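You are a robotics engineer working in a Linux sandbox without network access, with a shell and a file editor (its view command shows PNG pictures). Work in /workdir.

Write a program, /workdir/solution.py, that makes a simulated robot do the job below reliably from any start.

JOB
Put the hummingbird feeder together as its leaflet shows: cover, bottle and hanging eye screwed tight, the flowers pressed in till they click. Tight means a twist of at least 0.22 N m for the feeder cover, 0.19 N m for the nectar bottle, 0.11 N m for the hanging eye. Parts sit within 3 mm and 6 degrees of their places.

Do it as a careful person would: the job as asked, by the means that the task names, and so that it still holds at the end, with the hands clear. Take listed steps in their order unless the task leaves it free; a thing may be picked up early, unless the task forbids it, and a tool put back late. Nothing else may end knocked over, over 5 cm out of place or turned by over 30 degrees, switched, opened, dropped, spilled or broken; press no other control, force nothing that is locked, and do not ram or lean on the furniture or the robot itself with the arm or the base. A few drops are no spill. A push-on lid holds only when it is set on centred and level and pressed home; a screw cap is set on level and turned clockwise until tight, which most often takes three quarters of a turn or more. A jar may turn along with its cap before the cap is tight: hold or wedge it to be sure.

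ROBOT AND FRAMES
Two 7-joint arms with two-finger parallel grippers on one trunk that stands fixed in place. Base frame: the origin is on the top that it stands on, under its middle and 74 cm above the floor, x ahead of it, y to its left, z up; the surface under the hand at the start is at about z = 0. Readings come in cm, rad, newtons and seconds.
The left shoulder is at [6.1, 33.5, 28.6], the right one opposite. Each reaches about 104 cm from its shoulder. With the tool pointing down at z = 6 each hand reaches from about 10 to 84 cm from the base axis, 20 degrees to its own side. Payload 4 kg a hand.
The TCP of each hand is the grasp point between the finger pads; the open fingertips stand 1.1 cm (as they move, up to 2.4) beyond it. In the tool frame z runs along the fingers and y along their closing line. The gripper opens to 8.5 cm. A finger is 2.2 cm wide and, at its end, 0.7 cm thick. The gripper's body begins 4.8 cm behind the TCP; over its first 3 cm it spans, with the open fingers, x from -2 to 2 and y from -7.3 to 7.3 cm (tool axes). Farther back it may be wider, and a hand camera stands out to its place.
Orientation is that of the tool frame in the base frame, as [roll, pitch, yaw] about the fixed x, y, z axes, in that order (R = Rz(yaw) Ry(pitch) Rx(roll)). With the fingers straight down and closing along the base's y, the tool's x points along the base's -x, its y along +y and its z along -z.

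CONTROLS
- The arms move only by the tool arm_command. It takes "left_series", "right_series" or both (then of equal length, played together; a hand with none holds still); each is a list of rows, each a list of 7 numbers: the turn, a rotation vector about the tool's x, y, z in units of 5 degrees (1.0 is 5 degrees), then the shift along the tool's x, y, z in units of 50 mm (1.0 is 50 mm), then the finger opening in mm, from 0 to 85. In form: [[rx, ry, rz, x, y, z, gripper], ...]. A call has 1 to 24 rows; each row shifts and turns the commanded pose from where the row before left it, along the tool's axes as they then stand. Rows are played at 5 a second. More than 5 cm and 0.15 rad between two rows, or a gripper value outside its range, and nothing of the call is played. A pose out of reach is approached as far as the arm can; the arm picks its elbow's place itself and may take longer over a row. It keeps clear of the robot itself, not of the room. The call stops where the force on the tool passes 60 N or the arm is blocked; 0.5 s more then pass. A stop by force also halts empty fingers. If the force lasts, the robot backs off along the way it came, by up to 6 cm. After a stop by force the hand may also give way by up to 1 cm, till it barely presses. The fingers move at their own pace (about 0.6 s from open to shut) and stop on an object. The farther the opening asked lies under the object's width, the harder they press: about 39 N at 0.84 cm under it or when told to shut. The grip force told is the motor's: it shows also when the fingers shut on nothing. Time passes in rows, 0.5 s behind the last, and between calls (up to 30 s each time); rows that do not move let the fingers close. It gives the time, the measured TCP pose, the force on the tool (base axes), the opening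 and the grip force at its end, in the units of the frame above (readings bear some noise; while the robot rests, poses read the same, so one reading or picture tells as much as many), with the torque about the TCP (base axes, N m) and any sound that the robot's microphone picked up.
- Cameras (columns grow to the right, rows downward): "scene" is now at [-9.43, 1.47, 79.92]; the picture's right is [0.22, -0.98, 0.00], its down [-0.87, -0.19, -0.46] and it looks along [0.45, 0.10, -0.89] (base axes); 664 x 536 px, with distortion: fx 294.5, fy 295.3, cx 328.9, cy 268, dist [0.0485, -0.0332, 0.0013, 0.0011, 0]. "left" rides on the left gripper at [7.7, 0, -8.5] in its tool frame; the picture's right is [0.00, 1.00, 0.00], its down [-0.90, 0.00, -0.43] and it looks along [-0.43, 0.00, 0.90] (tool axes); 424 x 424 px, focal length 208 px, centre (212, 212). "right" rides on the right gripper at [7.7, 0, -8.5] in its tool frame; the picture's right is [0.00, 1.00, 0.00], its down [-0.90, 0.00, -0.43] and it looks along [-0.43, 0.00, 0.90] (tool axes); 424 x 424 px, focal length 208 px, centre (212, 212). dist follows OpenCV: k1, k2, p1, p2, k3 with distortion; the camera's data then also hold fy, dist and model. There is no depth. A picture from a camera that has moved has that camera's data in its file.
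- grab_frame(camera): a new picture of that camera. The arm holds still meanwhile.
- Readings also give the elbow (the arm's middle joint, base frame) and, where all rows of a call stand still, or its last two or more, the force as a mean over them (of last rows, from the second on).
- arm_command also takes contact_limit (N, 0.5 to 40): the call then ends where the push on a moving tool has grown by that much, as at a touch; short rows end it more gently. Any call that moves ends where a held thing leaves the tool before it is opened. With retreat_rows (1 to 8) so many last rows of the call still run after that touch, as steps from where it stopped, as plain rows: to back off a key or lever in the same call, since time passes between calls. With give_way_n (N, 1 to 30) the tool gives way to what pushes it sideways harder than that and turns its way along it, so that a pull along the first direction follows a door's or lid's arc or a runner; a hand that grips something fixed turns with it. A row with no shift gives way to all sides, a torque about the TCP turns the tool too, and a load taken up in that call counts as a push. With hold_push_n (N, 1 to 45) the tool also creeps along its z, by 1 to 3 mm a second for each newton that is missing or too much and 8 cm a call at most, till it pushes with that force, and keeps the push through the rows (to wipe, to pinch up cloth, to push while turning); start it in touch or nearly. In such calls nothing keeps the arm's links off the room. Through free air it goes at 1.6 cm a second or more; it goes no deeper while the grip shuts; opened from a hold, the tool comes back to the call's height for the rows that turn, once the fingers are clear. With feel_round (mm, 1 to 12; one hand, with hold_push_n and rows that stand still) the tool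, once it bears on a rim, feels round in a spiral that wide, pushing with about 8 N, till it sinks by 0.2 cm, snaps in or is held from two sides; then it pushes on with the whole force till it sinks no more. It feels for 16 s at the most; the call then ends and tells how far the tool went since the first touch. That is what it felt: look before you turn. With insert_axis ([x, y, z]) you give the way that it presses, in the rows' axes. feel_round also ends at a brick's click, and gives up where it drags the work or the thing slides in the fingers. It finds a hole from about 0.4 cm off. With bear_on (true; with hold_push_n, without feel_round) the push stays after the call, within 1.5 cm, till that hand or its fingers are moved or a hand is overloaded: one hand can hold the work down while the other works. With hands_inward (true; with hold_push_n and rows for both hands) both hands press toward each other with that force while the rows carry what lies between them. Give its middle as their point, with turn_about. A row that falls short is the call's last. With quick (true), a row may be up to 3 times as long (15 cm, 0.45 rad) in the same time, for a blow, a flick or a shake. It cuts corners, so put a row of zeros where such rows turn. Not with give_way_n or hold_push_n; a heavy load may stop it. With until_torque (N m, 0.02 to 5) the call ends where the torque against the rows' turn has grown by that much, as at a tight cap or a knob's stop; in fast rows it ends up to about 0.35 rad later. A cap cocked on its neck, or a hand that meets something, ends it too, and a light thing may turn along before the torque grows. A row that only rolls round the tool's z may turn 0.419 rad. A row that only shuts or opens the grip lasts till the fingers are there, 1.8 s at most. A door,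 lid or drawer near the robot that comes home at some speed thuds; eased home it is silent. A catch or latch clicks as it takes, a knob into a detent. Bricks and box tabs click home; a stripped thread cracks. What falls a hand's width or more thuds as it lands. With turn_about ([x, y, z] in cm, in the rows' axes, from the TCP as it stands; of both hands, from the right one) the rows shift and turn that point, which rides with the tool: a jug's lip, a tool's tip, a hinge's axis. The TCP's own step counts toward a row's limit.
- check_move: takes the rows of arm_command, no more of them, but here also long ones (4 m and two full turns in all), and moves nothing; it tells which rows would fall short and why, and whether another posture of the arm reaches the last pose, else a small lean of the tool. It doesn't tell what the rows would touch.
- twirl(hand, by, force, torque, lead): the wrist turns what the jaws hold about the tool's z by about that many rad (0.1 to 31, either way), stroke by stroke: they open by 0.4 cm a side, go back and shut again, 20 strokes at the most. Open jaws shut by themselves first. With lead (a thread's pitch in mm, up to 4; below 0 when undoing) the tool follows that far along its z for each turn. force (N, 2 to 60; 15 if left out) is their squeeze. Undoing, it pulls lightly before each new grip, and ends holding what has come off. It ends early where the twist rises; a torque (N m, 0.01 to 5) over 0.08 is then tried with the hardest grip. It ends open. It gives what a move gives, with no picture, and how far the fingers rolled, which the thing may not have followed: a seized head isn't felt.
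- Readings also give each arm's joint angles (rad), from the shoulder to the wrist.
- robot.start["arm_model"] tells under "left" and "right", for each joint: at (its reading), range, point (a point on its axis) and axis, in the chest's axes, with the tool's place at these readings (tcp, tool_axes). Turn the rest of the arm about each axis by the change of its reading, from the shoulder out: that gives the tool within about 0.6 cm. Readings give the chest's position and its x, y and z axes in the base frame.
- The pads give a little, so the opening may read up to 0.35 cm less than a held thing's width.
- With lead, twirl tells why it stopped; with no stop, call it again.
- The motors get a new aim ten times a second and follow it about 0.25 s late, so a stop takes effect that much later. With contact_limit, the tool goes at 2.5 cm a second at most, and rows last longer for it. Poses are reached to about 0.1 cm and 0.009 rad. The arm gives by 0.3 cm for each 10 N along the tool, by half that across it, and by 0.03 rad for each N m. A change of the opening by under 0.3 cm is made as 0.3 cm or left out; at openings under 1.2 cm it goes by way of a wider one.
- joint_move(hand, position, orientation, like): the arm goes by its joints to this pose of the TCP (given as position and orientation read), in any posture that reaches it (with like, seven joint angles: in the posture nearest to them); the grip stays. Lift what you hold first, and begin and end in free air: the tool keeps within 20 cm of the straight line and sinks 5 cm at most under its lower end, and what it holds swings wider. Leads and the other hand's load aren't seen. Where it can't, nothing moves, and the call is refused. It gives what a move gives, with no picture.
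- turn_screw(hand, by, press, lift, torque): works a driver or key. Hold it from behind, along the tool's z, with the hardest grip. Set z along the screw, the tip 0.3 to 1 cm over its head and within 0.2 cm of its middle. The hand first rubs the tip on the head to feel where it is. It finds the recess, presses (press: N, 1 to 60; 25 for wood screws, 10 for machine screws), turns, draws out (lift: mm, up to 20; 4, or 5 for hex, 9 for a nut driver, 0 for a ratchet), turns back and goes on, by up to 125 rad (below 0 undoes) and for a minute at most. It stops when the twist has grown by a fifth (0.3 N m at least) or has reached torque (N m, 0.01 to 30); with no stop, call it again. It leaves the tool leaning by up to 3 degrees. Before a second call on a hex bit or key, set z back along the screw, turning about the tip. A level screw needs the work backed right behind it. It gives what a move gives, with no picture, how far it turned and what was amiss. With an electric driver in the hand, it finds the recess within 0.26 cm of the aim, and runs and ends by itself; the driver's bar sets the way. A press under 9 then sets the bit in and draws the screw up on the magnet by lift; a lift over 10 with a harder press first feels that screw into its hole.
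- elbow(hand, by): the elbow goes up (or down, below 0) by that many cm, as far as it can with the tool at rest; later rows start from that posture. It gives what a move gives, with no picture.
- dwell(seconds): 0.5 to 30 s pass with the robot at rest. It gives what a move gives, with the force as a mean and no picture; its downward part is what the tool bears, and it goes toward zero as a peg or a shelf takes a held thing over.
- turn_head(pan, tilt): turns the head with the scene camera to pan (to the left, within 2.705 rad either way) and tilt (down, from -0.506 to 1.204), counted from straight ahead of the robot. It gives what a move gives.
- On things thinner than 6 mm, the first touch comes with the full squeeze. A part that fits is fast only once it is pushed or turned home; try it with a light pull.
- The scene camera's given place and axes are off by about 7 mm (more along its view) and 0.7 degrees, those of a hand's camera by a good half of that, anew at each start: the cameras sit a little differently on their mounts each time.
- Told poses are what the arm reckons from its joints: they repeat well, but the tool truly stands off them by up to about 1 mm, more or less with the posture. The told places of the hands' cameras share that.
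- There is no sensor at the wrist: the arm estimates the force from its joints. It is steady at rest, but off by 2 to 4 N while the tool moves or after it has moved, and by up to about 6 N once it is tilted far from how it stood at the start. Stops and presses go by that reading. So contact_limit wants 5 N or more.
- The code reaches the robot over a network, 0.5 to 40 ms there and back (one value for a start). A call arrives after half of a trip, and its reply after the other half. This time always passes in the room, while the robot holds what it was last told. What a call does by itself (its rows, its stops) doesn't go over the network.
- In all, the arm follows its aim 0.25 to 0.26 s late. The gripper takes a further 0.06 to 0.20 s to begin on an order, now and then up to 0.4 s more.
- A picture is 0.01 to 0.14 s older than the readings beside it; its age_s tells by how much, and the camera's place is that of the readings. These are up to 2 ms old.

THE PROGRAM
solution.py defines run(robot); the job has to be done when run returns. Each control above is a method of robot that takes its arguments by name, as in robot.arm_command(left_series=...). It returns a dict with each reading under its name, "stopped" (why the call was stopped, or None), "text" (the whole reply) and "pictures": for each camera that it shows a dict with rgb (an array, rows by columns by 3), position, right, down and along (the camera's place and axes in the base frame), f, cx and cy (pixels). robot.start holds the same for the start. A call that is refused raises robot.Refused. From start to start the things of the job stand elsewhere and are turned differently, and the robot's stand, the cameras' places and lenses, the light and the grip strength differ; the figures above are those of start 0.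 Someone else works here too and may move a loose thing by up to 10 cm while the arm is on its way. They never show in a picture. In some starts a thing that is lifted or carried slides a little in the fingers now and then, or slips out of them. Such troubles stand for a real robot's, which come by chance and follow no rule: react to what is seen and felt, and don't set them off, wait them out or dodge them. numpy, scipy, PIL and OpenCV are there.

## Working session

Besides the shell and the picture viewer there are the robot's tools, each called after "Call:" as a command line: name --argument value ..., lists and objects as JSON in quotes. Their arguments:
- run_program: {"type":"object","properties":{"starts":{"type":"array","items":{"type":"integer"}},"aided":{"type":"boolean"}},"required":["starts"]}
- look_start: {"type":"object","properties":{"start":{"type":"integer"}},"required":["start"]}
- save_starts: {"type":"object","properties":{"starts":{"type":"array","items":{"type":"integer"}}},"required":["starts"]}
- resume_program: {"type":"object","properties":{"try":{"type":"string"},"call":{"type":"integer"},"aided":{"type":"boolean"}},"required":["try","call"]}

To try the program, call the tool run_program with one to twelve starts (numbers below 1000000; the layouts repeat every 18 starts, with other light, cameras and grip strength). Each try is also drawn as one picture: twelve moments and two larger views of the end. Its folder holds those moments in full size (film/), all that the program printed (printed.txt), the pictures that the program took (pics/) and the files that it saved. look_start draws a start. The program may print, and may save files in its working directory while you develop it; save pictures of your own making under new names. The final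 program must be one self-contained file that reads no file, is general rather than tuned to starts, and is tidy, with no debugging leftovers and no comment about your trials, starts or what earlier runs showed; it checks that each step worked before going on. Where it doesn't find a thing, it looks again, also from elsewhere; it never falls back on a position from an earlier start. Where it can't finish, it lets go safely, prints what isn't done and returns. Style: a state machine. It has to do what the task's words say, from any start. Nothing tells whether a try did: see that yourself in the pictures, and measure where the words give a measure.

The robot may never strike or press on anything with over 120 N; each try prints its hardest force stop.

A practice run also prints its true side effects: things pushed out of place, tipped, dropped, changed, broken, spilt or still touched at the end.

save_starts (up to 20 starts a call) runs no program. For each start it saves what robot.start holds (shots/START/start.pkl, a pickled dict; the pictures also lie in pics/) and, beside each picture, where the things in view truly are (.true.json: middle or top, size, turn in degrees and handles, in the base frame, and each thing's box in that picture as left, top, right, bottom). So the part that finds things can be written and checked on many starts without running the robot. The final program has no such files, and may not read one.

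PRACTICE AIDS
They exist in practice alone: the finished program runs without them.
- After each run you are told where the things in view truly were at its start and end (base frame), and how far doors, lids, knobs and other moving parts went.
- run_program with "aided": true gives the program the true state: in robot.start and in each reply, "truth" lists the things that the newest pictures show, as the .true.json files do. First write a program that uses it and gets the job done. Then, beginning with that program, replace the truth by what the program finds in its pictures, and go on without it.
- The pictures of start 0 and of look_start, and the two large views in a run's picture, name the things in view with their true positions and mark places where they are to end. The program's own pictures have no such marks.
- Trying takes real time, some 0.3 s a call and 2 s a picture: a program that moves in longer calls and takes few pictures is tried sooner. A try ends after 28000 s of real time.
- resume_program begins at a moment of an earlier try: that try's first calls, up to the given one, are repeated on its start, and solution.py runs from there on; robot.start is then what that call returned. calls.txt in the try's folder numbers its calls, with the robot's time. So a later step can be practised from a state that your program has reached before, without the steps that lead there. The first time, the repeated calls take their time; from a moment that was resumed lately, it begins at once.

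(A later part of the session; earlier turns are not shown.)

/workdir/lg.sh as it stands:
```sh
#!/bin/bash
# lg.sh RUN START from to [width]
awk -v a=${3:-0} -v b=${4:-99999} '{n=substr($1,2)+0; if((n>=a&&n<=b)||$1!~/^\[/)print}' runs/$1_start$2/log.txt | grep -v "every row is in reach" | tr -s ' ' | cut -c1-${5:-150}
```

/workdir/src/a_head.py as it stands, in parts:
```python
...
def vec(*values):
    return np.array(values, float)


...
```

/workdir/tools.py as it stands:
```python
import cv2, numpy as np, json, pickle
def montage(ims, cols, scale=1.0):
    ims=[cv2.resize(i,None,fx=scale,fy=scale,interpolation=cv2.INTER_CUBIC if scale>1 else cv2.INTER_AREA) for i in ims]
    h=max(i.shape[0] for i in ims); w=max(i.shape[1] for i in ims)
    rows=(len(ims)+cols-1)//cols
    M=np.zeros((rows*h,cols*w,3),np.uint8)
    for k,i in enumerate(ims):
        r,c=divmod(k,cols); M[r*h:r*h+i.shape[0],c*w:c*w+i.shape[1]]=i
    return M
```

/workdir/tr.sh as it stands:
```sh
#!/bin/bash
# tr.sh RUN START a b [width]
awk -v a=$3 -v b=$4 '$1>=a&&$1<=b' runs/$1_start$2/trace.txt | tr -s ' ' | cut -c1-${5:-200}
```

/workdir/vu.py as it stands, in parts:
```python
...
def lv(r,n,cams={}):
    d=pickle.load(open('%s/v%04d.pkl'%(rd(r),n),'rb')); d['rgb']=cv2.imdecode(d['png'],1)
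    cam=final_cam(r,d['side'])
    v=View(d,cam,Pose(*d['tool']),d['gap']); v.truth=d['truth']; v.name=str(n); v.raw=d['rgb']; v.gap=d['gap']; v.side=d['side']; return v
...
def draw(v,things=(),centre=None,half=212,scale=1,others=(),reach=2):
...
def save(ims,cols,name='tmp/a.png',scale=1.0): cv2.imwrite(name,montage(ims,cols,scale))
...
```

```bash
cd /workdir && ./tr.sh 030 34 186 194 220; ./lg.sh 030 41 320 700 150 | grep -v "stock \(bottle\|moat\|eye\)" | grep -v "seen feeder"
```

```text
186 341.1 arm_c r n1 sum [-0.16 -0.04 -0.16 0.04 -0.01 0.02] g37 {} p[14.42 32.72 3.96] o[ 3.14 -0.8 2.86] F[-1.7 0.5 -0.7] T[-0.01 -0.1 0.03] gap 3.64 
187 341.8 arm_c r n1 sum [0.09 0.06 0.08 0.01 0. 0.03] g37 {} p[14.35 32.68 3.93] o[-3.14 -0.8 2.86] F[-0.9 1.7 -0.1] T[-0.16 -0.1 0.18] gap 3.64 
188 342.5 arm_c r n1 sum [-0. 0.06 0.02 -0. 0.03 0. ] g37 {} p[14.35 32.79 3.92] o[-3.14 -0.8 2.86] F[-1. 1.9 -0.8] T[-0.11 -0.16 0.23] gap 3.64 
189 343.2 arm_c r n1 sum [-0. 0.06 0.02 -0.01 -0.02 -0.01] g37 {} p[14.36 32.78 3.92] o[-3.14 -0.8 2.86] F[-1. 1.9 -0.8] T[-0.13 -0.16 0.25] gap 3.64 
190 344.3 arm_c r n1 sum [0. 0. 0. 0. 0. 0.] g0 {} p[14.37 32.79 3.92] o[-3.14 -0.8 2.86] F[-1. 2. -0.6] T[-0.1 -0.14 0.25] gap 2.45 
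191 345.0 arm_c r n4 sum [ 0. 0. 0. 3.58 0. -3.49] g0 {} p[14.34 32.78 4.18] o[ 3.14 -0.8 2.86] F[-1.4 2.3 -1.4] T[-0.23 -0.09 0.18] gap 2.45 
192 345.7 arm_c r n2 sum [ 0. 0. 0. 2.15 0. -2.09] g0 {} p[14.34 32.77 4.16] o[-3.14 -0.8 2.86] F[-1.4 2.3 -1.6] T[-0.21 -0.07 0.18] gap 2.45 
193 346.4 arm_c r n2 sum [ 0. 0. 0. 2.15 0. -2.09] g0 {} p[14.34 32.77 4.14] o[-3.14 -0.8 2.86] F[-1.4 2.3 -1.6] T[-0.21 -0.08 0.17] gap 2.45 
194 347.5 arm_c r n9 sum [ 0. 0. 0. -2.96 -0. 2.89] g0 {'contact_limit': 6.0} p[14.33 32.78 3.95] o[-3.14 -0.8 2.86] F[-1.5 1.8 -0.6] T[-0.09 -0.24 0.15] gap 2.45 stopped in row 3 (right hand): the force on the tool chan
[321 529s] gap 2.21
[323 530s] held flower [19.57 25.74 6.27] lean 0 ERR [ 0.37 -1.16 0.37] t61 ch [ 0.03 -0.01 0. ] 0.1d TRUE [-1.17 -0.17 3.12]
[326 532s] held flower [27.53 20.55 11.2 ] lean 0 ERR [ 0.23 -1.15 0.4 ] t61 ch [-0.01 0. -0. ] 0.1d TRUE [-1.14 -0.14 3.15]
[328 534s] held flower [27.59 12.39 7.54] lean 0 ERR [ 0.29 -1.41 0.34] t61 ch [ 0.25 -0.01 0.03] 0.1d TRUE [-1.15 -0.17 3.12]
[336 552s] pressed [1.14] at [-0.58 0.2 2.05] tool z [ 0. -0.01 -1. ]
[336 552s] setback: the part slipped out of the fingers
[336 552s] step: recover
[338 555s] step: look the table over
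[361 602s] on feeder bottle [26.73 8.54 13.86] lean 1 ERR [-15.67 32.54 4.56] t0 share 0.01
[361 602s] read ['perch ring', 'feeder cover'] {4: True, 2: True, 0: True, 3: True}
[361 602s] stock flower [27.62 15.68 2.14] lean 0 ERR [-0.28 -0.02 -0.46] t24 0.38
[389 675s] stock flower [27.62 15.68 2.14] lean 0 ERR [-0.28 -0.02 -0.46] t24 0.38
[407 719s] stock flower [27.62 15.68 2.14] lean 0 ERR [-0.28 -0.02 -0.46] t24 0.38
[407 719s] step: press the flowers in
[411 728s] seen flower [27.71 15.84 2.12] lean 0 ERR [-0.19 0.14 -0.48] t24 moved 0.18 score 0.38
[417 747s] plan right flower tilt 0.00 h 1.98 cost 1.69 tool z [-0. 0. -1.] to feeder
[417 747s] seen flower [27.5 15.71 2.1 ] lean 0 ERR [-0.4 0.01 -0.5 ] t24 moved 0.25 score 0.58
[419 748s] seen flower [27.55 15.58 2.13] lean 0 ERR [-0.35 -0.12 -0.47] t24 moved 0.14 score 0.49
[425 763s] seen flower [27.65 15.73 2.14] lean 0 ERR [-0.25 0.03 -0.46] t24 moved 0.18 score 0.49
[428 769s] plan right flower tilt 0.00 h 1.98 cost 1.44 tool z [ 0. -0. -1.] to feeder
[428 769s] seen flower [27.51 15.63 2.1 ] lean 0 ERR [-0.39 -0.07 -0.5 ] t24 moved 0.18 score 0.56
[430 771s] seen flower [27.52 15.59 2.12] lean 0 ERR [-0.38 -0.11 -0.48] t24 moved 0.05 score 0.49
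[436 780s] seen flower [27.62 15.66 2.14] lean 0 ERR [-0.28 -0.04 -0.46] t24 moved 0.13 score 0.48
[439 787s] plan right flower tilt 0.00 h 1.98 cost 1.45 tool z [ 0. -0. -1.] to feeder
[439 787s] seen flower [27.51 15.64 2.1 ] lean 0 ERR [-0.39 -0.06 -0.5 ] t24 moved 0.12 score 0.57
[441 788s] seen flower [27.49 15.6 2.13] lean 0 ERR [-0.41 -0.1 -0.47] t24 moved 0.05 score 0.54
[445 794s] seen flower [27.68 15.76 2.14] lean 0 ERR [-0.22 0.06 -0.46] t24 moved 0.24 score 0.45
[448 800s] plan right flower tilt 0.00 h 1.98 cost 1.45 tool z [ 0. -0. -1.] to feeder
[448 800s] seen flower [27.55 15.66 2.1 ] lean 0 ERR [-0.35 -0.04 -0.5 ] t24 moved 0.17 score 0.57
[450 801s] seen flower [27.56 15.6 2.12] lean 0 ERR [-0.34 -0.1 -0.48] t24 moved 0.06 score 0.49
[454 807s] seen flower [27.65 15.7 2.14] lean 0 ERR [-0.25 -0. -0.46] t24 moved 0.14 score 0.47
[457 814s] plan right flower tilt 0.00 h 1.98 cost 1.44 tool z [-0. -0. -1.] to feeder
[457 814s] seen flower [27.53 15.66 2.1 ] lean 0 ERR [-0.37 -0.04 -0.5 ] t24 moved 0.13 score 0.57
[459 815s] seen flower [27.51 15.59 2.13] lean 0 ERR [-0.39 -0.11 -0.47] t24 moved 0.08 score 0.54
[463 821s] seen flower [27.6 15.68 2.14] lean 0 ERR [-0.3 -0.02 -0.46] t24 moved 0.13 score 0.46
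[466 828s] plan right flower tilt 0.00 h 1.98 cost 1.45 tool z [ 0. -0. -1.] to feeder
[466 828s] seen flower [27.52 15.63 2.1 ] lean 0 ERR [-0.38 -0.07 -0.5 ] t24 moved 0.10 score 0.56
[468 829s] seen flower [27.5 15.58 2.13] lean 0 ERR [-0.4 -0.12 -0.47] t24 moved 0.05 score 0.54
[472 836s] seen flower [27.59 15.67 2.13] lean 0 ERR [-0.31 -0.03 -0.47] t24 moved 0.13 score 0.45
[475 841s] plan right flower tilt 0.00 h 1.98 cost 1.47 tool z [ 0. 0. -1.] to feeder
[475 841s] seen flower [27.46 15.65 2.1 ] lean 0 ERR [-0.44 -0.05 -0.5 ] t24 moved 0.14 score 0.58
[477 843s] seen flower [27.49 15.59 2.13] lean 0 ERR [-0.41 -0.11 -0.47] t24 moved 0.08 score 0.53
[477 843s] setback: the flower does not come into a useful grip
[477 843s] step: recover
[479 845s] step: look the table over
[501 888s] on feeder bottle [26.72 8.57 13.9 ] lean 1 ERR [-15.68 32.57 4.6 ] t0 share 0.01
[501 888s] read ['perch ring', 'feeder cover'] {4: True, 2: True, 0: True, 3: True}
[501 888s] stock flower [27.63 15.66 2.15] lean 0 ERR [-0.27 -0.04 -0.45] t24 0.39
[525 948s] stock flower [27.63 15.66 2.15] lean 0 ERR [-0.27 -0.04 -0.45] t24 0.39
[542 987s] stock flower [27.63 15.66 2.15] lean 0 ERR [-0.27 -0.04 -0.45] t24 0.39
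[542 987s] step: press the flowers in
[546 996s] seen flower [27.76 15.82 2.12] lean 0 ERR [-0.14 0.12 -0.48] t24 moved 0.21 score 0.31
[552 1014s] plan right flower tilt 0.00 h 1.98 cost 1.70 tool z [-0. 0. -1.] to feeder
[552 1014s] seen flower [27.47 15.68 2.1 ] lean 0 ERR [-0.43 -0.02 -0.5 ] t24 moved 0.33 score 0.57
[554 1016s] seen flower [27.49 15.6 2.12] lean 0 ERR [-0.41 -0.1 -0.48] t24 moved 0.09 score 0.52
[558 1022s] seen flower [27.6 15.65 2.13] lean 0 ERR [-0.3 -0.05 -0.47] t24 moved 0.12 score 0.45
[561 1029s] plan right flower tilt 0.00 h 1.98 cost 1.45 tool z [-0. -0. -1.] to feeder
[561 1029s] seen flower [27.5 15.66 2.1 ] lean 0 ERR [-0.4 -0.04 -0.5 ] t24 moved 0.11 score 0.59
[563 1030s] seen flower [27.5 15.62 2.12] lean 0 ERR [-0.4 -0.08 -0.48] t24 moved 0.04 score 0.50
[566 1034s] gap 2.55
[568 1035s] held flower [27.48 15.43 6.33] lean 0 ERR [-0.42 -0.27 -0.47] t24 ch [-0.21 -0.09 -0.03] 0.1d TRUE [0.1 0.29 2.25]
[571 1038s] held flower [27.07 -0.33 12.2 ] lean 0 ERR [-0.43 -0.33 -0.4 ] t24 ch [ 0.01 0.03 -0. ] 0.0d TRUE [0.17 0.34 2.32]
[573 1040s] held flower [26.99 12.66 7.44] lean 0 ERR [-0.51 -0.34 -0.46] t24 ch [-0.01 -0.04 -0. ] 0.1d TRUE [0.18 0.37 2.26]
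[578 1047s] push 16 rows 10 d [-0.34 0.35 -0.45] F [-7.8 0.5 16.4] Tz 0.10 
[580 1050s] push 24 rows 10 d [ 0.01 0.03 -0.02] F [-7.9 -3.3 23.2] Tz -0.02 
[581 1051s] pressed [0.78] at [-0.19 0.16 0.31] tool z [-0. 0. -1.]
[584 1054s] step: press the flowers in
[587 1056s] plan right flower tilt 0.00 h 2.40 cost 0.02 tool z [ 0.01 -0. -1. ] to
[594 1064s] push 16 rows 10 d [ 0.1 0.12 -0.04] F [-1.9 -2.9 17.4] Tz 0.00 
[596 1067s] push 26 rows 10 d [ 0.22 0.23 -0.04] F [ 0.4 -4.5 27.3] Tz 0.06 
[598 1070s] push 36 rows 10 d [ 0.28 0.32 -0.03] F [ 0.8 -3.8 35.3] Tz 0.05 
[600 1074s] push 45 rows 10 d [ 0.7 0.78 -0.1 ] F [ 4.3 0.6 45.1] Tz -0.08 
[603 1076s] setback: the flower does not click in
[603 1076s] step: recover
[605 1078s] step: look the table over
[627 1120s] on feeder bottle [26.77 8.59 13.85] lean 1 ERR [-15.63 32.59 4.55] t0 share 0.02
[627 1120s] read ['perch ring', 'feeder cover'] {4: True, 2: True, 0: True, 3: True}
[653 1192s] stock flower [ 48.27 -18.73 0.88] lean 61 ERR [ 19.57 -23.53 -3.82] t0 0.22
[671 1240s] stock flower [ 48.27 -18.73 0.88] lean 61 ERR [ 19.57 -23.53 -3.82] t0 0.22
[671 1240s] step: press the flowers in
[673 1248s] noway left [ 49.1 -18.2 11.79] -> [ 47.27 -18.73 11.88] no free way for the left arm cpu 0.73
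[676 1256s] setback: the flower is not where it was
[680 1271s] not done: press the flowers in, set the bottle in, screw the bottle tight, put the ant moat over the stud, set the hanging eye on, screw t
[680 1271s] cpu 188.14
```

```bash
cd /workdir && ./lg.sh 030 41 270 330 170 | grep -v "stock \(bottle\|moat\|eye\)" | grep -v "seen feeder"; ./tr.sh 030 41 312 322 200
```

```text
[270 462s] held flower [30.89 8.84 7.53] lean 0 ERR [-0.01 0.04 0.03] t1 ch [ 0.08 -0. 0.01] 0.1d TRUE [0.05 0.07 2.78]
[276 469s] ! heard: snap
[276 469s] pressed [-0.02] at [-0.06 0.02 -0.02] tool z [-0. 0. -1.]
[278 471s] step: press the flowers in
[281 476s] plan right flower tilt 0.30 h 1.98 cost 0.67 tool z [ 0.13 -0.26 -0.96] to feeder
[281 476s] seen flower [26.26 -2.23 2.1 ] lean 0 ERR [ 0.06 -0.03 0. ] t0 moved 0.03 score 0.68
[283 477s] seen flower [26.24 -2.25 2.09] lean 0 ERR [ 0.04 -0.05 -0.01] t0 moved 0.03 score 0.67
[287 482s] gap 2.32
[289 483s] held flower [26.24 -2.2 6.25] lean 0 ERR [ 0.04 0. -0.05] t0 ch [ 0.02 -0. 0.01] 0.1d TRUE [-0.81 0.03 2.72]
[293 493s] held flower [36.44 5.57 12.27] lean 0 ERR [ 0.04 -0.03 -0.03] t1 ch [-0.07 -0.06 -0.02] 0.1d TRUE [-0.83 -0.02 2.73]
[295 495s] held flower [23.37 5.44 7.42] lean 1 ERR [ 0.07 -0.06 -0.08] t1 ch [-0.01 -0.02 -0. ] 0.0d TRUE [-0.8 -0.01 2.68]
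[303 505s] ! heard: snap
[303 505s] push 16 rows 10 d [ 0.04 0. -0.13] F [-3.4 -2.1 17.5] Tz 0.12 
[304 506s] pressed [0.11] at [-0.02 0.02 -0.01] tool z [-0.29 -0.06 -0.95]
[306 508s] step: press the flowers in
[310 519s] plan right flower tilt 1.10 h 1.98 cost 2.58 tool z [-0.16 0.42 -0.89] to sleeve
[310 519s] seen flower [19.58 25.76 2.1 ] lean 0 ERR [ 0.38 -1.14 0.4 ] t61 moved 6.65 score 0.46
[313 522s] plan right flower tilt 0.00 h 1.98 cost 0.33 tool z [-0. 0. -1.] to feeder
[313 522s] seen flower [19.56 25.84 2.1 ] lean 0 ERR [ 0.36 -1.06 0.4 ] t61 moved 0.09 score 0.53
[315 523s] seen flower [19.59 25.78 2.09] lean 0 ERR [ 0.39 -1.12 0.39] t61 moved 0.07 score 0.45
[321 529s] gap 2.21
[323 530s] held flower [19.57 25.74 6.27] lean 0 ERR [ 0.37 -1.16 0.37] t61 ch [ 0.03 -0.01 0. ] 0.1d TRUE [-1.17 -0.17 3.12]
[326 532s] held flower [27.53 20.55 11.2 ] lean 0 ERR [ 0.23 -1.15 0.4 ] t61 ch [-0.01 0. -0. ] 0.1d TRUE [-1.14 -0.14 3.15]
[328 534s] held flower [27.59 12.39 7.54] lean 0 ERR [ 0.29 -1.41 0.34] t61 ch [ 0.25 -0.01 0.03] 0.1d TRUE [-1.15 -0.17 3.12]
314 523.1 arm_c r n3 sum [ 0.09 -0.25 0.37 3.45 -0.07 4.29] g37 {} p[19.54 25.83 7.69] o[-3.14 0.01 -1.12] F[-0.2 -0.3 0.2] T[-0.06 -0.08 0.05] gap 3.64 
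316 523.9 arm_c r n1 sum [-0.04 0.41 0.2 0.07 -0.02 0.05] g37 {} p[19.65 25.77 7.54] o[-3.14 -0.01 -1.12] F[-1.1 1. -0.1] T[-0.21 -0.12 0.02] gap 3.64 
317 524.6 arm_c r n1 sum [-0.1 -0.39 0.2 -0.03 0.05 -0.1 ] g37 {} p[19.53 25.83 7.64] o[ 3.14 0. -1.13] F[-1.3 1. -0.3] T[-0.18 -0.17 0.02] gap 3.64 
318 525.4 arm_c r n1 sum [ 0.22 0.13 -0.14 0.05 -0.02 -0. ] g37 {} p[19.51 25.73 7.64] o[-3.14 0. -1.13] F[-0.2 1.5 -0.3] T[-0.32 -0.05 0.07] gap 3.64 
319 526.1 arm_c r n1 sum [-0.11 0.06 -0.16 -0.01 -0.05 0. ] g37 {} p[19.61 25.75 7.66] o[-3.14 0. -1.12] F[-0.5 0.6 1. ] T[-0.2 -0.09 0.03] gap 3.64 
320 528.2 arm_c r n8 sum [-0.21 0.13 0.2 -0.03 0.01 2.82] g37 {'contact_limit': 8} p[19.61 25.77 4.83] o[ 3.14 -0. -1.13] F[-2.2 1.2 1.2] T[-0.25 -0.44 0.06] gap 3.64 
321 529.3 arm_c r n1 sum [0. 0. 0. 0. 0. 0.] g0 {} p[19.6 25.78 4.86] o[ 3.14 -0. -1.13] F[-0.6 0.8 1. ] T[-0.17 -0.15 0. ] gap 2.21 
322 530.4 arm_c r n3 sum [ 0. 0. 0. 0.02 0.02 -4.11] g0 {} p[19.55 25.78 9.02] o[ 3.14 -0. -1.13] F[-1.1 1.5 -0.5] T[-0.23 -0.26 -0.09] gap 2.21 
```

```bash
cd /workdir && ./lg.sh 030 47 130 630 150 | grep -v "stock \(bottle\|moat\|eye\)" | grep -v "seen feeder" | grep -v "held flower" | head -120
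```

```text
[132 306s] plan right feeder cover tilt 0.00 h 2.60 cost 0.25 tool z [ 0. -0. -1.] to
[134 308s] on feeder cover [26.39 8.37 5.45] lean 0 ERR [-0.01 -0.03 -0.05] t0 share 0.91
[144 318s] gap 4.17
[146 328s] push 9.00 rows 16 d [ 0.04 0.02 -0.33] F [ 1. -1. 8.5] Tz 0.04 
[152 343s] push 14.43 rows 21 d [-0.04 0.03 -0.29] F [0.9 0.6 1.1] Tz -0.14 stopped in row 10 (right hand)
[154 345s] push 14.49 rows 14 d [ 0. -0.03 -0.06] F [1.2 0.8 1.7] Tz -0.14 stopped in row 3 (right hand):
[157 348s] turned 1.01
[164 364s] on feeder cover [26.35 8.34 5.09] lean 0 ERR [-0.05 -0.06 0.09] t0 share 0.90
[164 364s] step: press the flowers in
[167 369s] plan right flower tilt 0.00 h 1.98 cost 0.43 tool z [-0. -0. -1.] to feeder
[167 369s] seen flower [14.33 9.1 2.1 ] lean 0 ERR [-0.07 -0. -0. ] t0 moved 0.11 score 0.58
[169 370s] seen flower [14.34 9.08 2.09] lean 0 ERR [-0.06 -0.02 -0.01] t0 moved 0.03 score 0.63
[178 379s] gap 2.49
[187 388s] ! heard: snap
[187 388s] pressed [0.02] at [0.03 0. 0.02] tool z [ 0. -0.01 -1. ]
[189 390s] step: press the flowers in
[192 397s] plan right flower tilt -0.30 h 1.98 cost 0.81 tool z [-0.19 -0.22 -0.96] to feeder
[192 397s] seen flower [15.35 -4.99 2.1 ] lean 0 ERR [-0.15 -0.09 -0. ] t0 moved 0.11 score 0.61
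[194 398s] seen flower [15.34 -4.98 2.09] lean 0 ERR [-0.16 -0.08 -0.01] t0 moved 0.01 score 0.57
[201 405s] gap 2.35
[211 416s] ! heard: snap
[211 416s] push 16 rows 10 d [ 0. -0.02 -0.14] F [-0.7 -1.4 16.1] Tz -0.22 
[212 417s] pressed [0.13] at [ 0.02 0.03 -0.01] tool z [-0.22 -0.19 -0.96]
[214 420s] step: press the flowers in
[217 427s] plan right flower tilt 0.55 h 1.98 cost 1.11 tool z [-0.41 0.32 -0.85] to feeder
[217 427s] seen flower [15.61 32.44 2.1 ] lean 0 ERR [-0.09 -0.06 -0. ] t0 moved 0.02 score 0.63
[219 428s] seen flower [15.59 32.46 2.09] lean 0 ERR [-0.11 -0.04 -0.01] t0 moved 0.03 score 0.65
[223 433s] gap 2.44
[237 447s] ! heard: snap
[237 447s] pressed [0.05] at [-0.04 -0. 0.05] tool z [-0.39 0.33 -0.86]
[239 449s] step: press the flowers in
[242 453s] plan right flower tilt 0.30 h 1.98 cost 0.65 tool z [-0.12 0.27 -0.96] to feeder
[242 453s] seen flower [18.81 39.24 2.1 ] lean 0 ERR [-0.09 -0.06 0. ] t0 moved 0.05 score 0.57
[244 455s] seen flower [18.8 39.25 2.09] lean 0 ERR [-0.1 -0.05 -0.01] t0 moved 0.02 score 0.58
[246 458s] gap 2.44
[258 474s] ! heard: snap
[258 474s] pressed [0.07] at [-0.01 -0.05 0.07] tool z [ 0.12 -0.28 -0.95]
[260 476s] step: press the flowers in
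[264 490s] plan right flower tilt 2.35 h 1.98 cost 2.53 tool z [-0.7 0.01 -0.71] to spot
[264 490s] seen flower [12.14 25.74 1.22] lean 90 ERR [-0.06 -0.06 0.02] t90 moved 0.05 score 0.57
[266 492s] seen flower [12.09 25.75 1.22] lean 90 ERR [-0.11 -0.05 0.02] t90 moved 0.05 score 0.59
[276 501s] gap 2.44
[287 514s] lowered [-0.19] at [ 0.02 0.04 -0.19] tool z [-0.75 0. -0.67]
[298 552s] plan left flower tilt 1.35 h 1.98 cost 1.15 tool z [ 0.23 -0.01 -0.97] to spot
[298 552s] seen flower [ 22.78 -12.08 2.1 ] lean 90 ERR [-0.22 -0.08 0. ] t90 moved 0.16 score 0.66
[300 553s] seen flower [ 22.79 -12.07 2.11] lean 90 ERR [-0.21 -0.07 0.01] t90 moved 0.02 score 0.70
[302 556s] gap 2.44
[310 563s] lowered [-0.2] at [-0.11 0.01 -0.2 ] tool z [ 0.21 0.06 -0.98]
[315 571s] plan left flower tilt 1.35 h 1.98 cost 1.02 tool z [ 0.2 0.11 -0.97] to spot
[315 571s] seen flower [ 22.85 -12.04 2.1 ] lean 90 ERR [-0.15 -0.14 -0. ] t90 moved 0.12 score 0.69
[317 572s] seen flower [ 22.85 -12.04 2.11] lean 90 ERR [-0.15 -0.14 0.01] t90 moved 0.02 score 0.71
[319 575s] gap 2.44
[328 583s] lowered [-0.19] at [ 0.01 -0. -0.19] tool z [ 0.22 0.06 -0.97]
[333 590s] plan left flower tilt 1.35 h 1.98 cost 1.63 tool z [ 0.23 -0.03 -0.97] to spot
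[333 590s] seen flower [ 22.99 -12.09 2.1 ] lean 90 ERR [-0.21 -0.09 0. ] t90 moved 0.15 score 0.65
[335 592s] seen flower [ 22.98 -12.1 2.09] lean 90 ERR [-0.22 -0.1 -0.01] t90 moved 0.02 score 0.67
[340 597s] gap 2.44
[351 606s] lowered [-0.23] at [-0.13 -0.03 -0.23] tool z [ 0.21 0.06 -0.98]
[356 613s] plan left flower tilt 1.35 h 1.98 cost 1.38 tool z [ 0.19 0.14 -0.97] to spot
[356 613s] seen flower [ 22.81 -12. 2.1 ] lean 90 ERR [-0.19 -0.1 0. ] t90 moved 0.13 score 0.66
[358 614s] seen flower [ 22.81 -11.99 2.1 ] lean 90 ERR [-0.19 -0.09 -0. ] t90 moved 0.02 score 0.70
[368 624s] gap 2.44
[376 630s] lowered [-0.22] at [-0.07 0.02 -0.22] tool z [ 0.22 0.06 -0.97]
[381 637s] plan left flower tilt 1.35 h 1.98 cost 1.80 tool z [ 0.18 0.19 -0.97] to spot
[381 637s] seen flower [ 22.88 -12.15 2.1 ] lean 90 ERR [-0.22 -0.15 -0. ] t90 moved 0.15 score 0.67
[383 638s] seen flower [ 22.88 -12.15 2.11] lean 90 ERR [-0.22 -0.15 0.01] t90 moved 0.02 score 0.72
[387 643s] gap 2.44
[398 652s] lowered [-0.22] at [ 0.02 -0.02 -0.22] tool z [ 0.21 0.06 -0.98]
[403 659s] plan left flower tilt 1.35 h 1.98 cost 1.45 tool z [ 0.19 0.15 -0.97] to spot
[403 659s] seen flower [ 23. -12.29 2.1 ] lean 90 ERR [-0.2 -0.09 -0. ] t90 moved 0.24 score 0.68
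[405 660s] seen flower [ 23. -12.29 2.1 ] lean 90 ERR [-0.2 -0.09 0. ] t90 moved 0.01 score 0.72
[415 670s] gap 2.44
[426 678s] lowered [-0.16] at [-0.08 -0.02 -0.16] tool z [ 0.23 0.06 -0.97]
[428 680s] setback: the flower does not come into a useful grip
[428 680s] step: recover
[430 683s] step: look the table over
[457 761s] on feeder bottle [26.55 8.34 13.85] lean 1 ERR [-19.75 27.14 10.15] t91 share 0.02
[457 761s] read ['perch ring', 'feeder cover'] {2: True, 3: True, 0: True, 4: True}
[457 761s] stock flower [ 23. -12.16 2.1 ] lean 90 ERR [-0.1 -0.06 0. ] t90 0.62
[457 761s] step: press the flowers in
[466 801s] plan left flower tilt 1.35 h 1.98 cost 0.88 tool z [ 0.21 0.05 -0.98] to spot
[466 801s] seen flower [ 22.89 -12.2 2.1 ] lean 90 ERR [-0.21 -0.1 0. ] t90 moved 0.15 score 0.65
[468 802s] seen flower [ 22.89 -12.21 2.1 ] lean 90 ERR [-0.21 -0.11 -0. ] t90 moved 0.03 score 0.68
[475 809s] gap 2.44
[482 815s] lowered [-0.24] at [-0.01 0.02 -0.24] tool z [ 0.22 0.06 -0.97]
[487 822s] plan left flower tilt 1.35 h 1.98 cost 1.12 tool z [ 0.2 0.11 -0.97] to spot
[487 822s] seen flower [ 22.82 -12.06 2.1 ] lean 90 ERR [-0.18 -0.16 -0. ] t90 moved 0.05 score 0.68
[489 824s] seen flower [ 22.83 -12.05 2.11] lean 90 ERR [-0.17 -0.15 0.01] t90 moved 0.04 score 0.71
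[497 831s] gap 2.44
[506 839s] lowered [-0.21] at [-0.03 0. -0.21] tool z [ 0.22 0.06 -0.97]
[511 846s] plan left flower tilt 1.35 h 1.98 cost 1.10 tool z [ 0.22 0.01 -0.98] to spot
[511 846s] seen flower [ 22.82 -12.07 2.1 ] lean 90 ERR [-0.18 -0.07 -0. ] t90 moved 0.07 score 0.68
[513 847s] seen flower [ 22.83 -12.08 2.11] lean 90 ERR [-0.17 -0.08 0.01] t90 moved 0.03 score 0.70
[516 851s] gap 2.44
[522 856s] lowered [-0.19] at [-0.03 0.07 -0.19] tool z [ 0.22 0.06 -0.97]
[527 864s] plan left flower tilt 1.35 h 1.98 cost 1.34 tool z [ 0.19 0.15 -0.97] to spot
[527 864s] seen flower [ 22.83 -11.98 2.1 ] lean 90 ERR [-0.17 -0.08 0. ] t90 moved 0.08 score 0.67
[529 865s] seen flower [ 22.83 -11.96 2.1 ] lean 90 ERR [-0.17 -0.06 -0. ] t90 moved 0.03 score 0.70
[538 874s] gap 2.44
[547 881s] lowered [-0.19] at [ 0.01 0.02 -0.19] tool z [ 0.22 0.06 -0.97]
[552 888s] plan left flower tilt 1.35 h 1.98 cost 1.51 tool z [ 0.18 0.17 -0.97] to spot
[552 888s] seen flower [ 22.91 -12.12 2.1 ] lean 90 ERR [-0.19 -0.12 -0. ] t90 moved 0.14 score 0.67
[554 889s] seen flower [ 22.91 -12.15 2.1 ] lean 90 ERR [-0.19 -0.15 0. ] t90 moved 0.04 score 0.71
[562 897s] gap 2.44
[573 906s] lowered [-0.22] at [-0.03 0.04 -0.22] tool z [ 0.23 0.06 -0.97]
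[578 912s] plan left flower tilt 1.35 h 1.98 cost 1.61 tool z [ 0.18 0.17 -0.97] to spot
[578 912s] seen flower [ 22.9 -12.15 2.1 ] lean 90 ERR [-0.2 -0.15 0. ] t90 moved 0.18 score 0.68
[580 914s] seen flower [ 22.9 -12.15 2.09] lean 90 ERR [-0.2 -0.15 -0.01] t90 moved 0.01 score 0.70
[589 922s] gap 2.44
[595 928s] lowered [-0.2] at [-0.02 -0.02 -0.2 ] tool z [ 0.21 0.06 -0.98]
[600 934s] plan left flower tilt 1.35 h 1.98 cost 1.60 tool z [ 0.18 0.17 -0.97] to spot
[600 934s] seen flower [ 22.83 -12.22 2.1 ] lean 90 ERR [-0.17 -0.12 0. ] t90 moved 0.17 score 0.65
[602 936s] seen flower [ 22.83 -12.22 2.1 ] lean 90 ERR [-0.17 -0.12 -0. ] t90 moved 0.00 score 0.70
[610 944s] gap 2.44
[621 953s] lowered [-0.17] at [-0.14 -0.02 -0.17] tool z [ 0.22 0.06 -0.97]
[623 955s] setback: the flower does not come into a useful grip
[623 955s] step: recover
[625 957s] step: look the table over
```

```bash
cd /workdir && cat > u27.py <<'E'
from vu import *
ims=[]
for r,n,c in [('030_start41',310,(19.2,26.9,1.7)),('030_start41',313,(19.2,26.9,1.7)),('030_start41',315,(19.2,26.9,1.7)),('030_start41',323,(19.2,26.9,5.9)),('030_start41',289,(26.2,-2.2,6.3)),('030_start41',419,(27.9,15.7,2.6)),('030_start41',568,(27.9,15.7,6.8)),('030_start34',222,(13.5,33,1.2)),('030_start34',224,(13.5,33,1.2)),('030_start41',627,(27.5,13.3,5.6))]:
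    v=lv(r,n); ims.append(draw(v,centre=vec(*c),half=50,scale=2.6))
save(ims,5)
E
python3 u27.py
```

```text
(no output)
```

View /workdir/tmp/a.png

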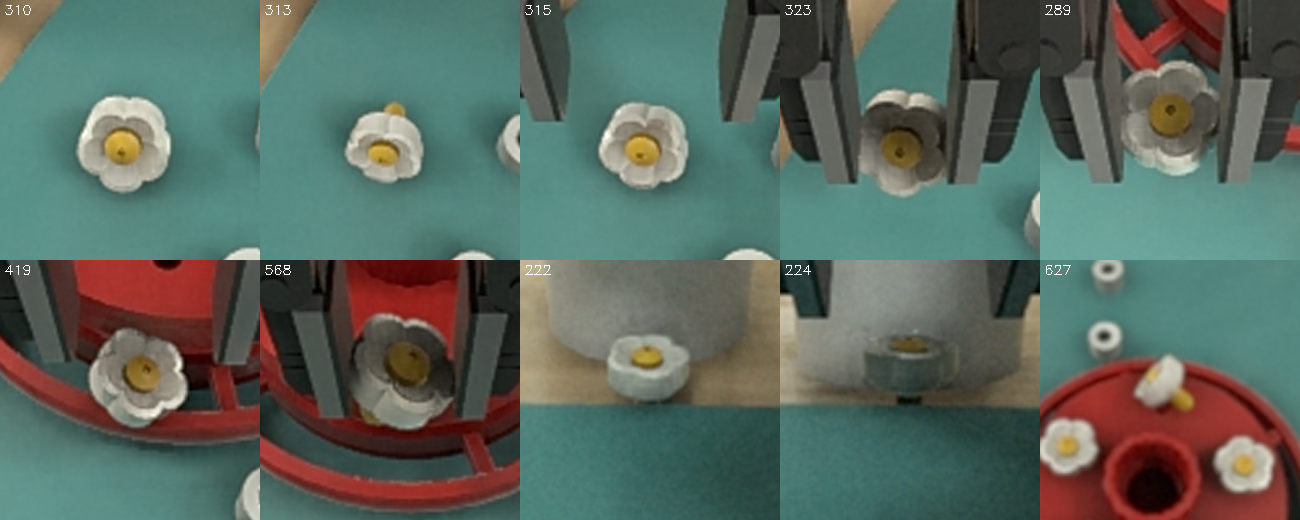

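```bash
cd /workdir && ./lg.sh 030 32 380 680 170 | grep -v "stock \(moat\|eye\)" | grep -v "push" | head -70
```

```text
[463 627s] lowered [0.87, 0.86, 0.87, 0.87, 0.86, 0.87, 0.91, 0.84, 0.91, 0.85, 0.85, 0.86, 0.84, 0.88, 0.84, 0.85, 0.91, 0.91, 0.89, 0.8, 0.9, 0.87, 0.87, 0.9, 0.88, 0.8
[463 627s] setback: the nectar bottle does not go into its seat
[463 627s] step: recover
[467 632s] held bottle [ 42.47 -27.49 15.3 ] lean 4 ERR [ 0.07 0.01 -0.1 ] t6 ch [1.05 0.1 0.11] 4.1d TRUE [-0.19 -0.01 5.24]
[467 632s] seen holder [ 42.35 -23.95 1.65] lean 0 moved 0.14 score 0.73
[469 633s] held bottle [ 42.23 -23.79 12.38] lean 2 ERR [ 0.03 0.11 -0.02] t2 ch [ 0.44 -0.05 -0.01] 2.0d TRUE [-0.16 -0.03 5.29]
[469 633s] seen holder [ 42.35 -23.95 1.65] lean 0 moved 0.00 score 0.73
[476 641s] lowered [-0.01] at [-0.01 -0.01 -0.01] tool z [-0.01 0.02 -1. ]
[480 646s] step: look the table over
[502 695s] seen feeder [26.4 8.77 2.59] lean 0 ERR [ 0. 0.07 -0.01] t0 moved 0.10 score 0.73
[502 695s] on feeder bottle [26.41 8.76 13.79] lean 0 ERR [-15.99 32.86 4.49] t0 share 0.00
[502 695s] read ['perch ring', 'feeder cover'] {1: True, 3: True, 2: True, 0: True, 4: True}
[502 695s] stock bottle [ 42.46 -24.05 9.25] lean 0 ERR [ 0.06 0.05 -0.05] t0 0.68
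[502 695s] step: set the bottle in
[505 704s] plan left nectar bottle tilt 0.00 h 12.65 cost 0.25 tool z [ 0. -0. -1.] to feeder
[505 704s] seen bottle [ 42.4 -23.95 9.25] lean 0 ERR [ 0. 0.15 -0.05] t0 moved 0.13 score 0.69
[507 705s] seen bottle [ 42.39 -23.97 9.24] lean 0 ERR [-0.01 0.13 -0.06] t0 moved 0.03 score 0.68
[514 713s] gap 5.72
[516 714s] held bottle [ 42.47 -23.91 13.33] lean 1 ERR [0.07 0.09 0.03] t0 ch [ 0.17 0.05 -0.01] 0.9d TRUE [0.02 0.07 4.49]
[519 718s] held bottle [23.46 11.63 18.86] lean 0 ERR [0.06 0.03 0.06] t1 ch [-0.1 -0.06 0.54] 0.5d TRUE [-0.02 -0. 5.05]
[519 718s] seen feeder [26.44 8.78 2.6 ] lean 0 ERR [0.04 0.08 0. ] t0 moved 0.04 score 0.72
[521 719s] held bottle [26.46 8.75 16.65] lean 0 ERR [0.06 0.05 0.05] t1 ch [-0.1 -0. 0.01] 0.4d TRUE [-0.07 0. 5.05]
[521 719s] seen feeder [26.43 8.78 2.61] lean 0 ERR [0.03 0.08 0.01] t0 moved 0.01 score 0.73
[527 726s] lowered [0.11] at [-0. -0.04 0.11] tool z [ 0. 0. -1.]
[529 728s] step: screw the bottle tight
[532 729s] plan left nectar bottle tilt 0.00 h 12.65 cost 0.05 tool z [ 0. 0. -1.] to
[532 729s] seen feeder [26.4 8.85 2.6 ] lean 0 ERR [-0. 0.15 0. ] t0 moved 0.09 score 0.75
[534 730s] seen feeder [26.4 8.83 2.59] lean 0 ERR [-0. 0.13 -0.01] t0 moved 0.03 score 0.75
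[534 730s] on feeder bottle [26.36 8.81 13.76] lean 0 ERR [-0.04 0.11 -0.04] t0 share 0.93
[540 737s] gap 5.72
[566 799s] turned 2.52
[574 821s] seen feeder [26.46 8.82 2.58] lean 0 ERR [-0.04 0.12 -0.02] t0 moved 0.07 score 0.69
[574 821s] on feeder bottle [26.47 8.8 13.08] lean 0 ERR [-0.03 0.1 -0.02] t0 share 0.91
[574 821s] step: put the ant moat over the stud
[574 821s] noway left [22.49 8.8 23.42] -> [ 34.84 -22.05 10.54] no free way for the left arm cpu 1.03
[574 821s] noway left [22.49 8.8 23.42] -> [ 34.45 -22.88 10.54] no free way for the left arm cpu 0.96
[574 821s] noway left [22.49 8.8 23.42] -> [ 32.59 -17.65 10.54] no free way for the left arm cpu 1.06
[574 821s] setback: no arm gets to the part
[574 821s] step: recover
[576 826s] step: look the table over
[606 909s] seen feeder [26.5 8.78 2.63] lean 0 ERR [-0. 0.08 0.03] t0 moved 0.12 score 0.67
[606 909s] on feeder moat [26.52 8.77 19.17] lean 0 ERR [-4.98 29.77 17.17] t0 share 0.03
[606 909s] read ['perch ring', 'feeder cover', 'nectar bottle'] {1: True, 3: True, 2: True, 0: True, 4: True}
[606 909s] step: put the ant moat over the stud
[612 931s] plan left ant moat tilt 0.00 h 1.50 cost 0.31 tool z [ 0. 0. -1.] to feeder
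[612 931s] seen moat [ 31.52 -20.92 2. ] lean 0 ERR [0.02 0.08 0. ] t0 moved 0.11 score 0.96
[614 932s] seen moat [ 31.5 -20.92 2.01] lean 0 ERR [0. 0.08 0.01] t0 moved 0.02 score 0.92
[619 938s] gap 5.21
[621 939s] held moat [ 31.49 -20.9 6.15] lean 0 ERR [-0.01 0. 0.05] t0 ch [-0. -0.03 0.01] 0.2d TRUE [-0. -0.03 1.61]
[626 946s] held moat [29.26 11.57 27.13] lean 0 ERR [ 0.06 -0.03 0.03] t0 ch [ 0.01 -0. 0.02] 0.2d TRUE [-0.04 0.02 1.61]
[626 946s] seen feeder [26.47 8.8 2.6 ] lean 0 ERR [-0.03 0.1 -0. ] t0 moved 0.04 score 0.73
[628 947s] held moat [26.5 8.87 24.04] lean 0 ERR [0. 0.07 0.04] t1 ch [-0.03 -0.02 0.01] 0.1d TRUE [ 0.03 -0.03 1.63]
[628 947s] seen feeder [26.49 8.82 2.6 ] lean 0 ERR [-0.01 0.12 -0. ] t0 moved 0.02 score 0.71
[630 953s] lowered [0.09] at [ 0.03 -0.05 0.09] tool z [-0. 0.01 -1. ]
[636 960s] seen feeder [26.47 8.87 2.59] lean 0 ERR [-0.03 0.17 -0.01] t0 moved 0.06 score 0.73
[636 960s] on feeder moat [26.54 8.81 19.04] lean 0 ERR [ 0.04 0.11 -0.06] t0 share 1.00
[636 960s] step: set the hanging eye on
[639 967s] plan left hanging eye tilt 1.57 h 0.80 cost 2.68 tool z [-0.08 0.17 -0.98] to feeder
[639 967s] seen eye [ 28.09 -14.09 1.6 ] lean 101 ERR [-0.01 0.11 0. ] t101 moved 0.16 score 0.84
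[641 968s] seen eye [ 28.08 -14.1 1.59] lean 101 ERR [-0.02 0.1 -0.01] t101 moved 0.03 score 0.77
[649 976s] gap 1.60
[651 977s] held eye [ 28.17 -14.18 6.96] lean 101 ERR [0.07 0.02 0.06] t101 ch [ 0.09 0. -0.01] 0.2d TRUE [1.69 0.07 1.91]
[655 984s] held eye [26.57 13.03 28.33] lean 0 ERR [ 0.17 0.13 -0.07] t1 ch [-0.03 0.01 -0.17] 0.1d TRUE [1.73 0.04 1.89]
[655 984s] seen feeder [26.51 8.77 2.6 ] lean 0 ERR [ 0.01 0.07 -0. ] t0 moved 0.10 score 0.77
[657 985s] held eye [26.61 8.72 25.34] lean 0 ERR [ 0.21 0.22 -0.06] t1 ch [-0.02 0.02 -0.08] 0.1d TRUE [1.7 0.03 1.91]
[657 985s] seen feeder [26.5 8.76 2.6 ] lean 0 ERR [ 0. 0.06 -0. ] t0 moved 0.02 score 0.73
[662 990s] lowered [-0.02] at [ 0.04 0.11 -0.02] tool z [-0.71 -0.71 0. ]
[664 992s] step: screw the hanging eye tight
[670 1004s] plan left hanging eye tilt 0.00 h 3.30 cost 0.07 tool z [-0. 0. -1.] to
[670 1004s] seen feeder [26.46 8.79 2.6 ] lean 0 ERR [-0.04 0.09 -0. ] t0 moved 0.05 score 0.64
```

```bash
cd /workdir && ./lg.sh 030 18 395 420 170 | grep -v "stock \(moat\|eye\)" ; ./lg.sh 030 18 420 530 150 | grep  "stock\|setback\|heard\|plan\|gap"; cat bm.py
```

```text
[395 570s] turned 2.51
[401 586s] seen feeder [31.04 24. 2.63] lean 1 ERR [0.04 0. 0.03] t0 moved 0.24 score 0.68
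[401 586s] on feeder bottle [31.09 23.99 13.11] lean 0 ERR [ 0.09 -0.01 0.01] t0 share 0.91
[401 586s] step: put the ant moat over the stud
[404 591s] plan right ant moat tilt 0.00 h 1.50 cost 0.03 tool z [-0. -0. -1.] to feeder
[404 591s] seen moat [47.33 -1.45 2. ] lean 0 ERR [0.03 0.05 0. ] t0 moved 0.20 score 0.94
[406 593s] seen moat [47.31 -1.45 1.96] lean 0 ERR [ 0.01 0.05 -0.04] t0 moved 0.06 score 0.81
[414 601s] gap 5.36
[416 602s] held moat [47.28 -1.37 6.13] lean 0 ERR [-0.02 0.03 -0.07] t0 ch [0.03 0.03 0.01] 0.1d TRUE [ 0.02 -0. 1.49]
[417 604s] ! stopped stopped in row 4 (right hand): the held thing left the tool; the commanded pose is now the measured one
[417 604s] setback: the part slipped out of the fingers
[417 604s] step: recover
[419 606s] step: look the table over
[441 656s] stock moat [46.16 0.94 2. ] lean 0 ERR [-0.04 0.14 -0. ] t0 0.91
[441 656s] stock eye [33.94 2.99 1.6 ] lean 101 ERR [0.04 0.09 0. ] t101 0.82
[444 662s] plan left ant moat tilt 0.00 h 1.50 cost 0.23 tool z [-0. 0. -1.] to feeder
[454 671s] gap 5.36
[479 713s] plan right hanging eye tilt -1.57 h 0.80 cost 2.46 tool z [-0.13 0.14 -0.98] to feeder
[489 722s] gap 1.60
[490 723s] setback: the part slipped out of the fingers
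[518 789s] stock eye [33.54 4.51 1.59] lean 101 ERR [ 0.04 0.11 -0.01] t101 0.77
[524 812s] plan right hanging eye tilt -1.57 h 0.80 cost 2.51 tool z [-0.12 0.15 -0.98] to feeder
# benchmark of take_stock on saved survey views: python3 bm.py kindname run:from:to ...
from vu import *
kind=[k for n,k in KINDS.items() if sys.argv[1] in n][0]; kind.least_score=.2
for spec in sys.argv[2:]:
    r,a,b=spec.split(':'); a,b=int(a),int(b); vs=lvs(r,a,b); _rd=rd
    fs=sorted(int(f[-8:-4]) for f in glob.glob(_rd(r)+'/state????.pkl')); s=scene_of(r,[f for f in fs if f>=b][0] if fs[-1]>=b else None)
    T={tuple(np.round(t['centre'])):t for v in vs for t in tr(v,kind.name.split()[-1]) if t['name'].split()[-1]==kind.name.split()[-1]}
    T=[t for t in T.values() if flat_distance(vec(*t['centre']),s.feeder.middle)>6]
    known=[s.feeder]+[p for p in s.loose if p.kind is not kind and (p.kind is not FLOWER)]
    t0=time.time(); F=search(replace(kind,least_score=.1) if 0 else kind,vs,s.table,known,WHOLE_TABLE,15 if kind is FLOWER else 7)
    good,bad=[],[]
    for p in F:
        t=min(T,key=lambda t:np.linalg.norm(p.middle-t['centre'])) if T else None
        if t and np.linalg.norm(p.middle-t['centre'])<.6 and abs(np.degrees(p.pose.lean)-t['tilt'])<12: good.append('%.2f'%p.score)
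        else: bad.append('%.2f@%s/%d'%(p.score,np.round(p.middle[:2]),np.degrees(p.pose.lean)))
    miss=[np.round(t['centre'][:2]) for t in T if not any(np.linalg.norm(p.middle-t['centre'])<.6 for p in F)]
    print(spec,'MISS',*miss,'good',*good,'BAD',*bad,'%.0fs'%(time.time()-t0))
```

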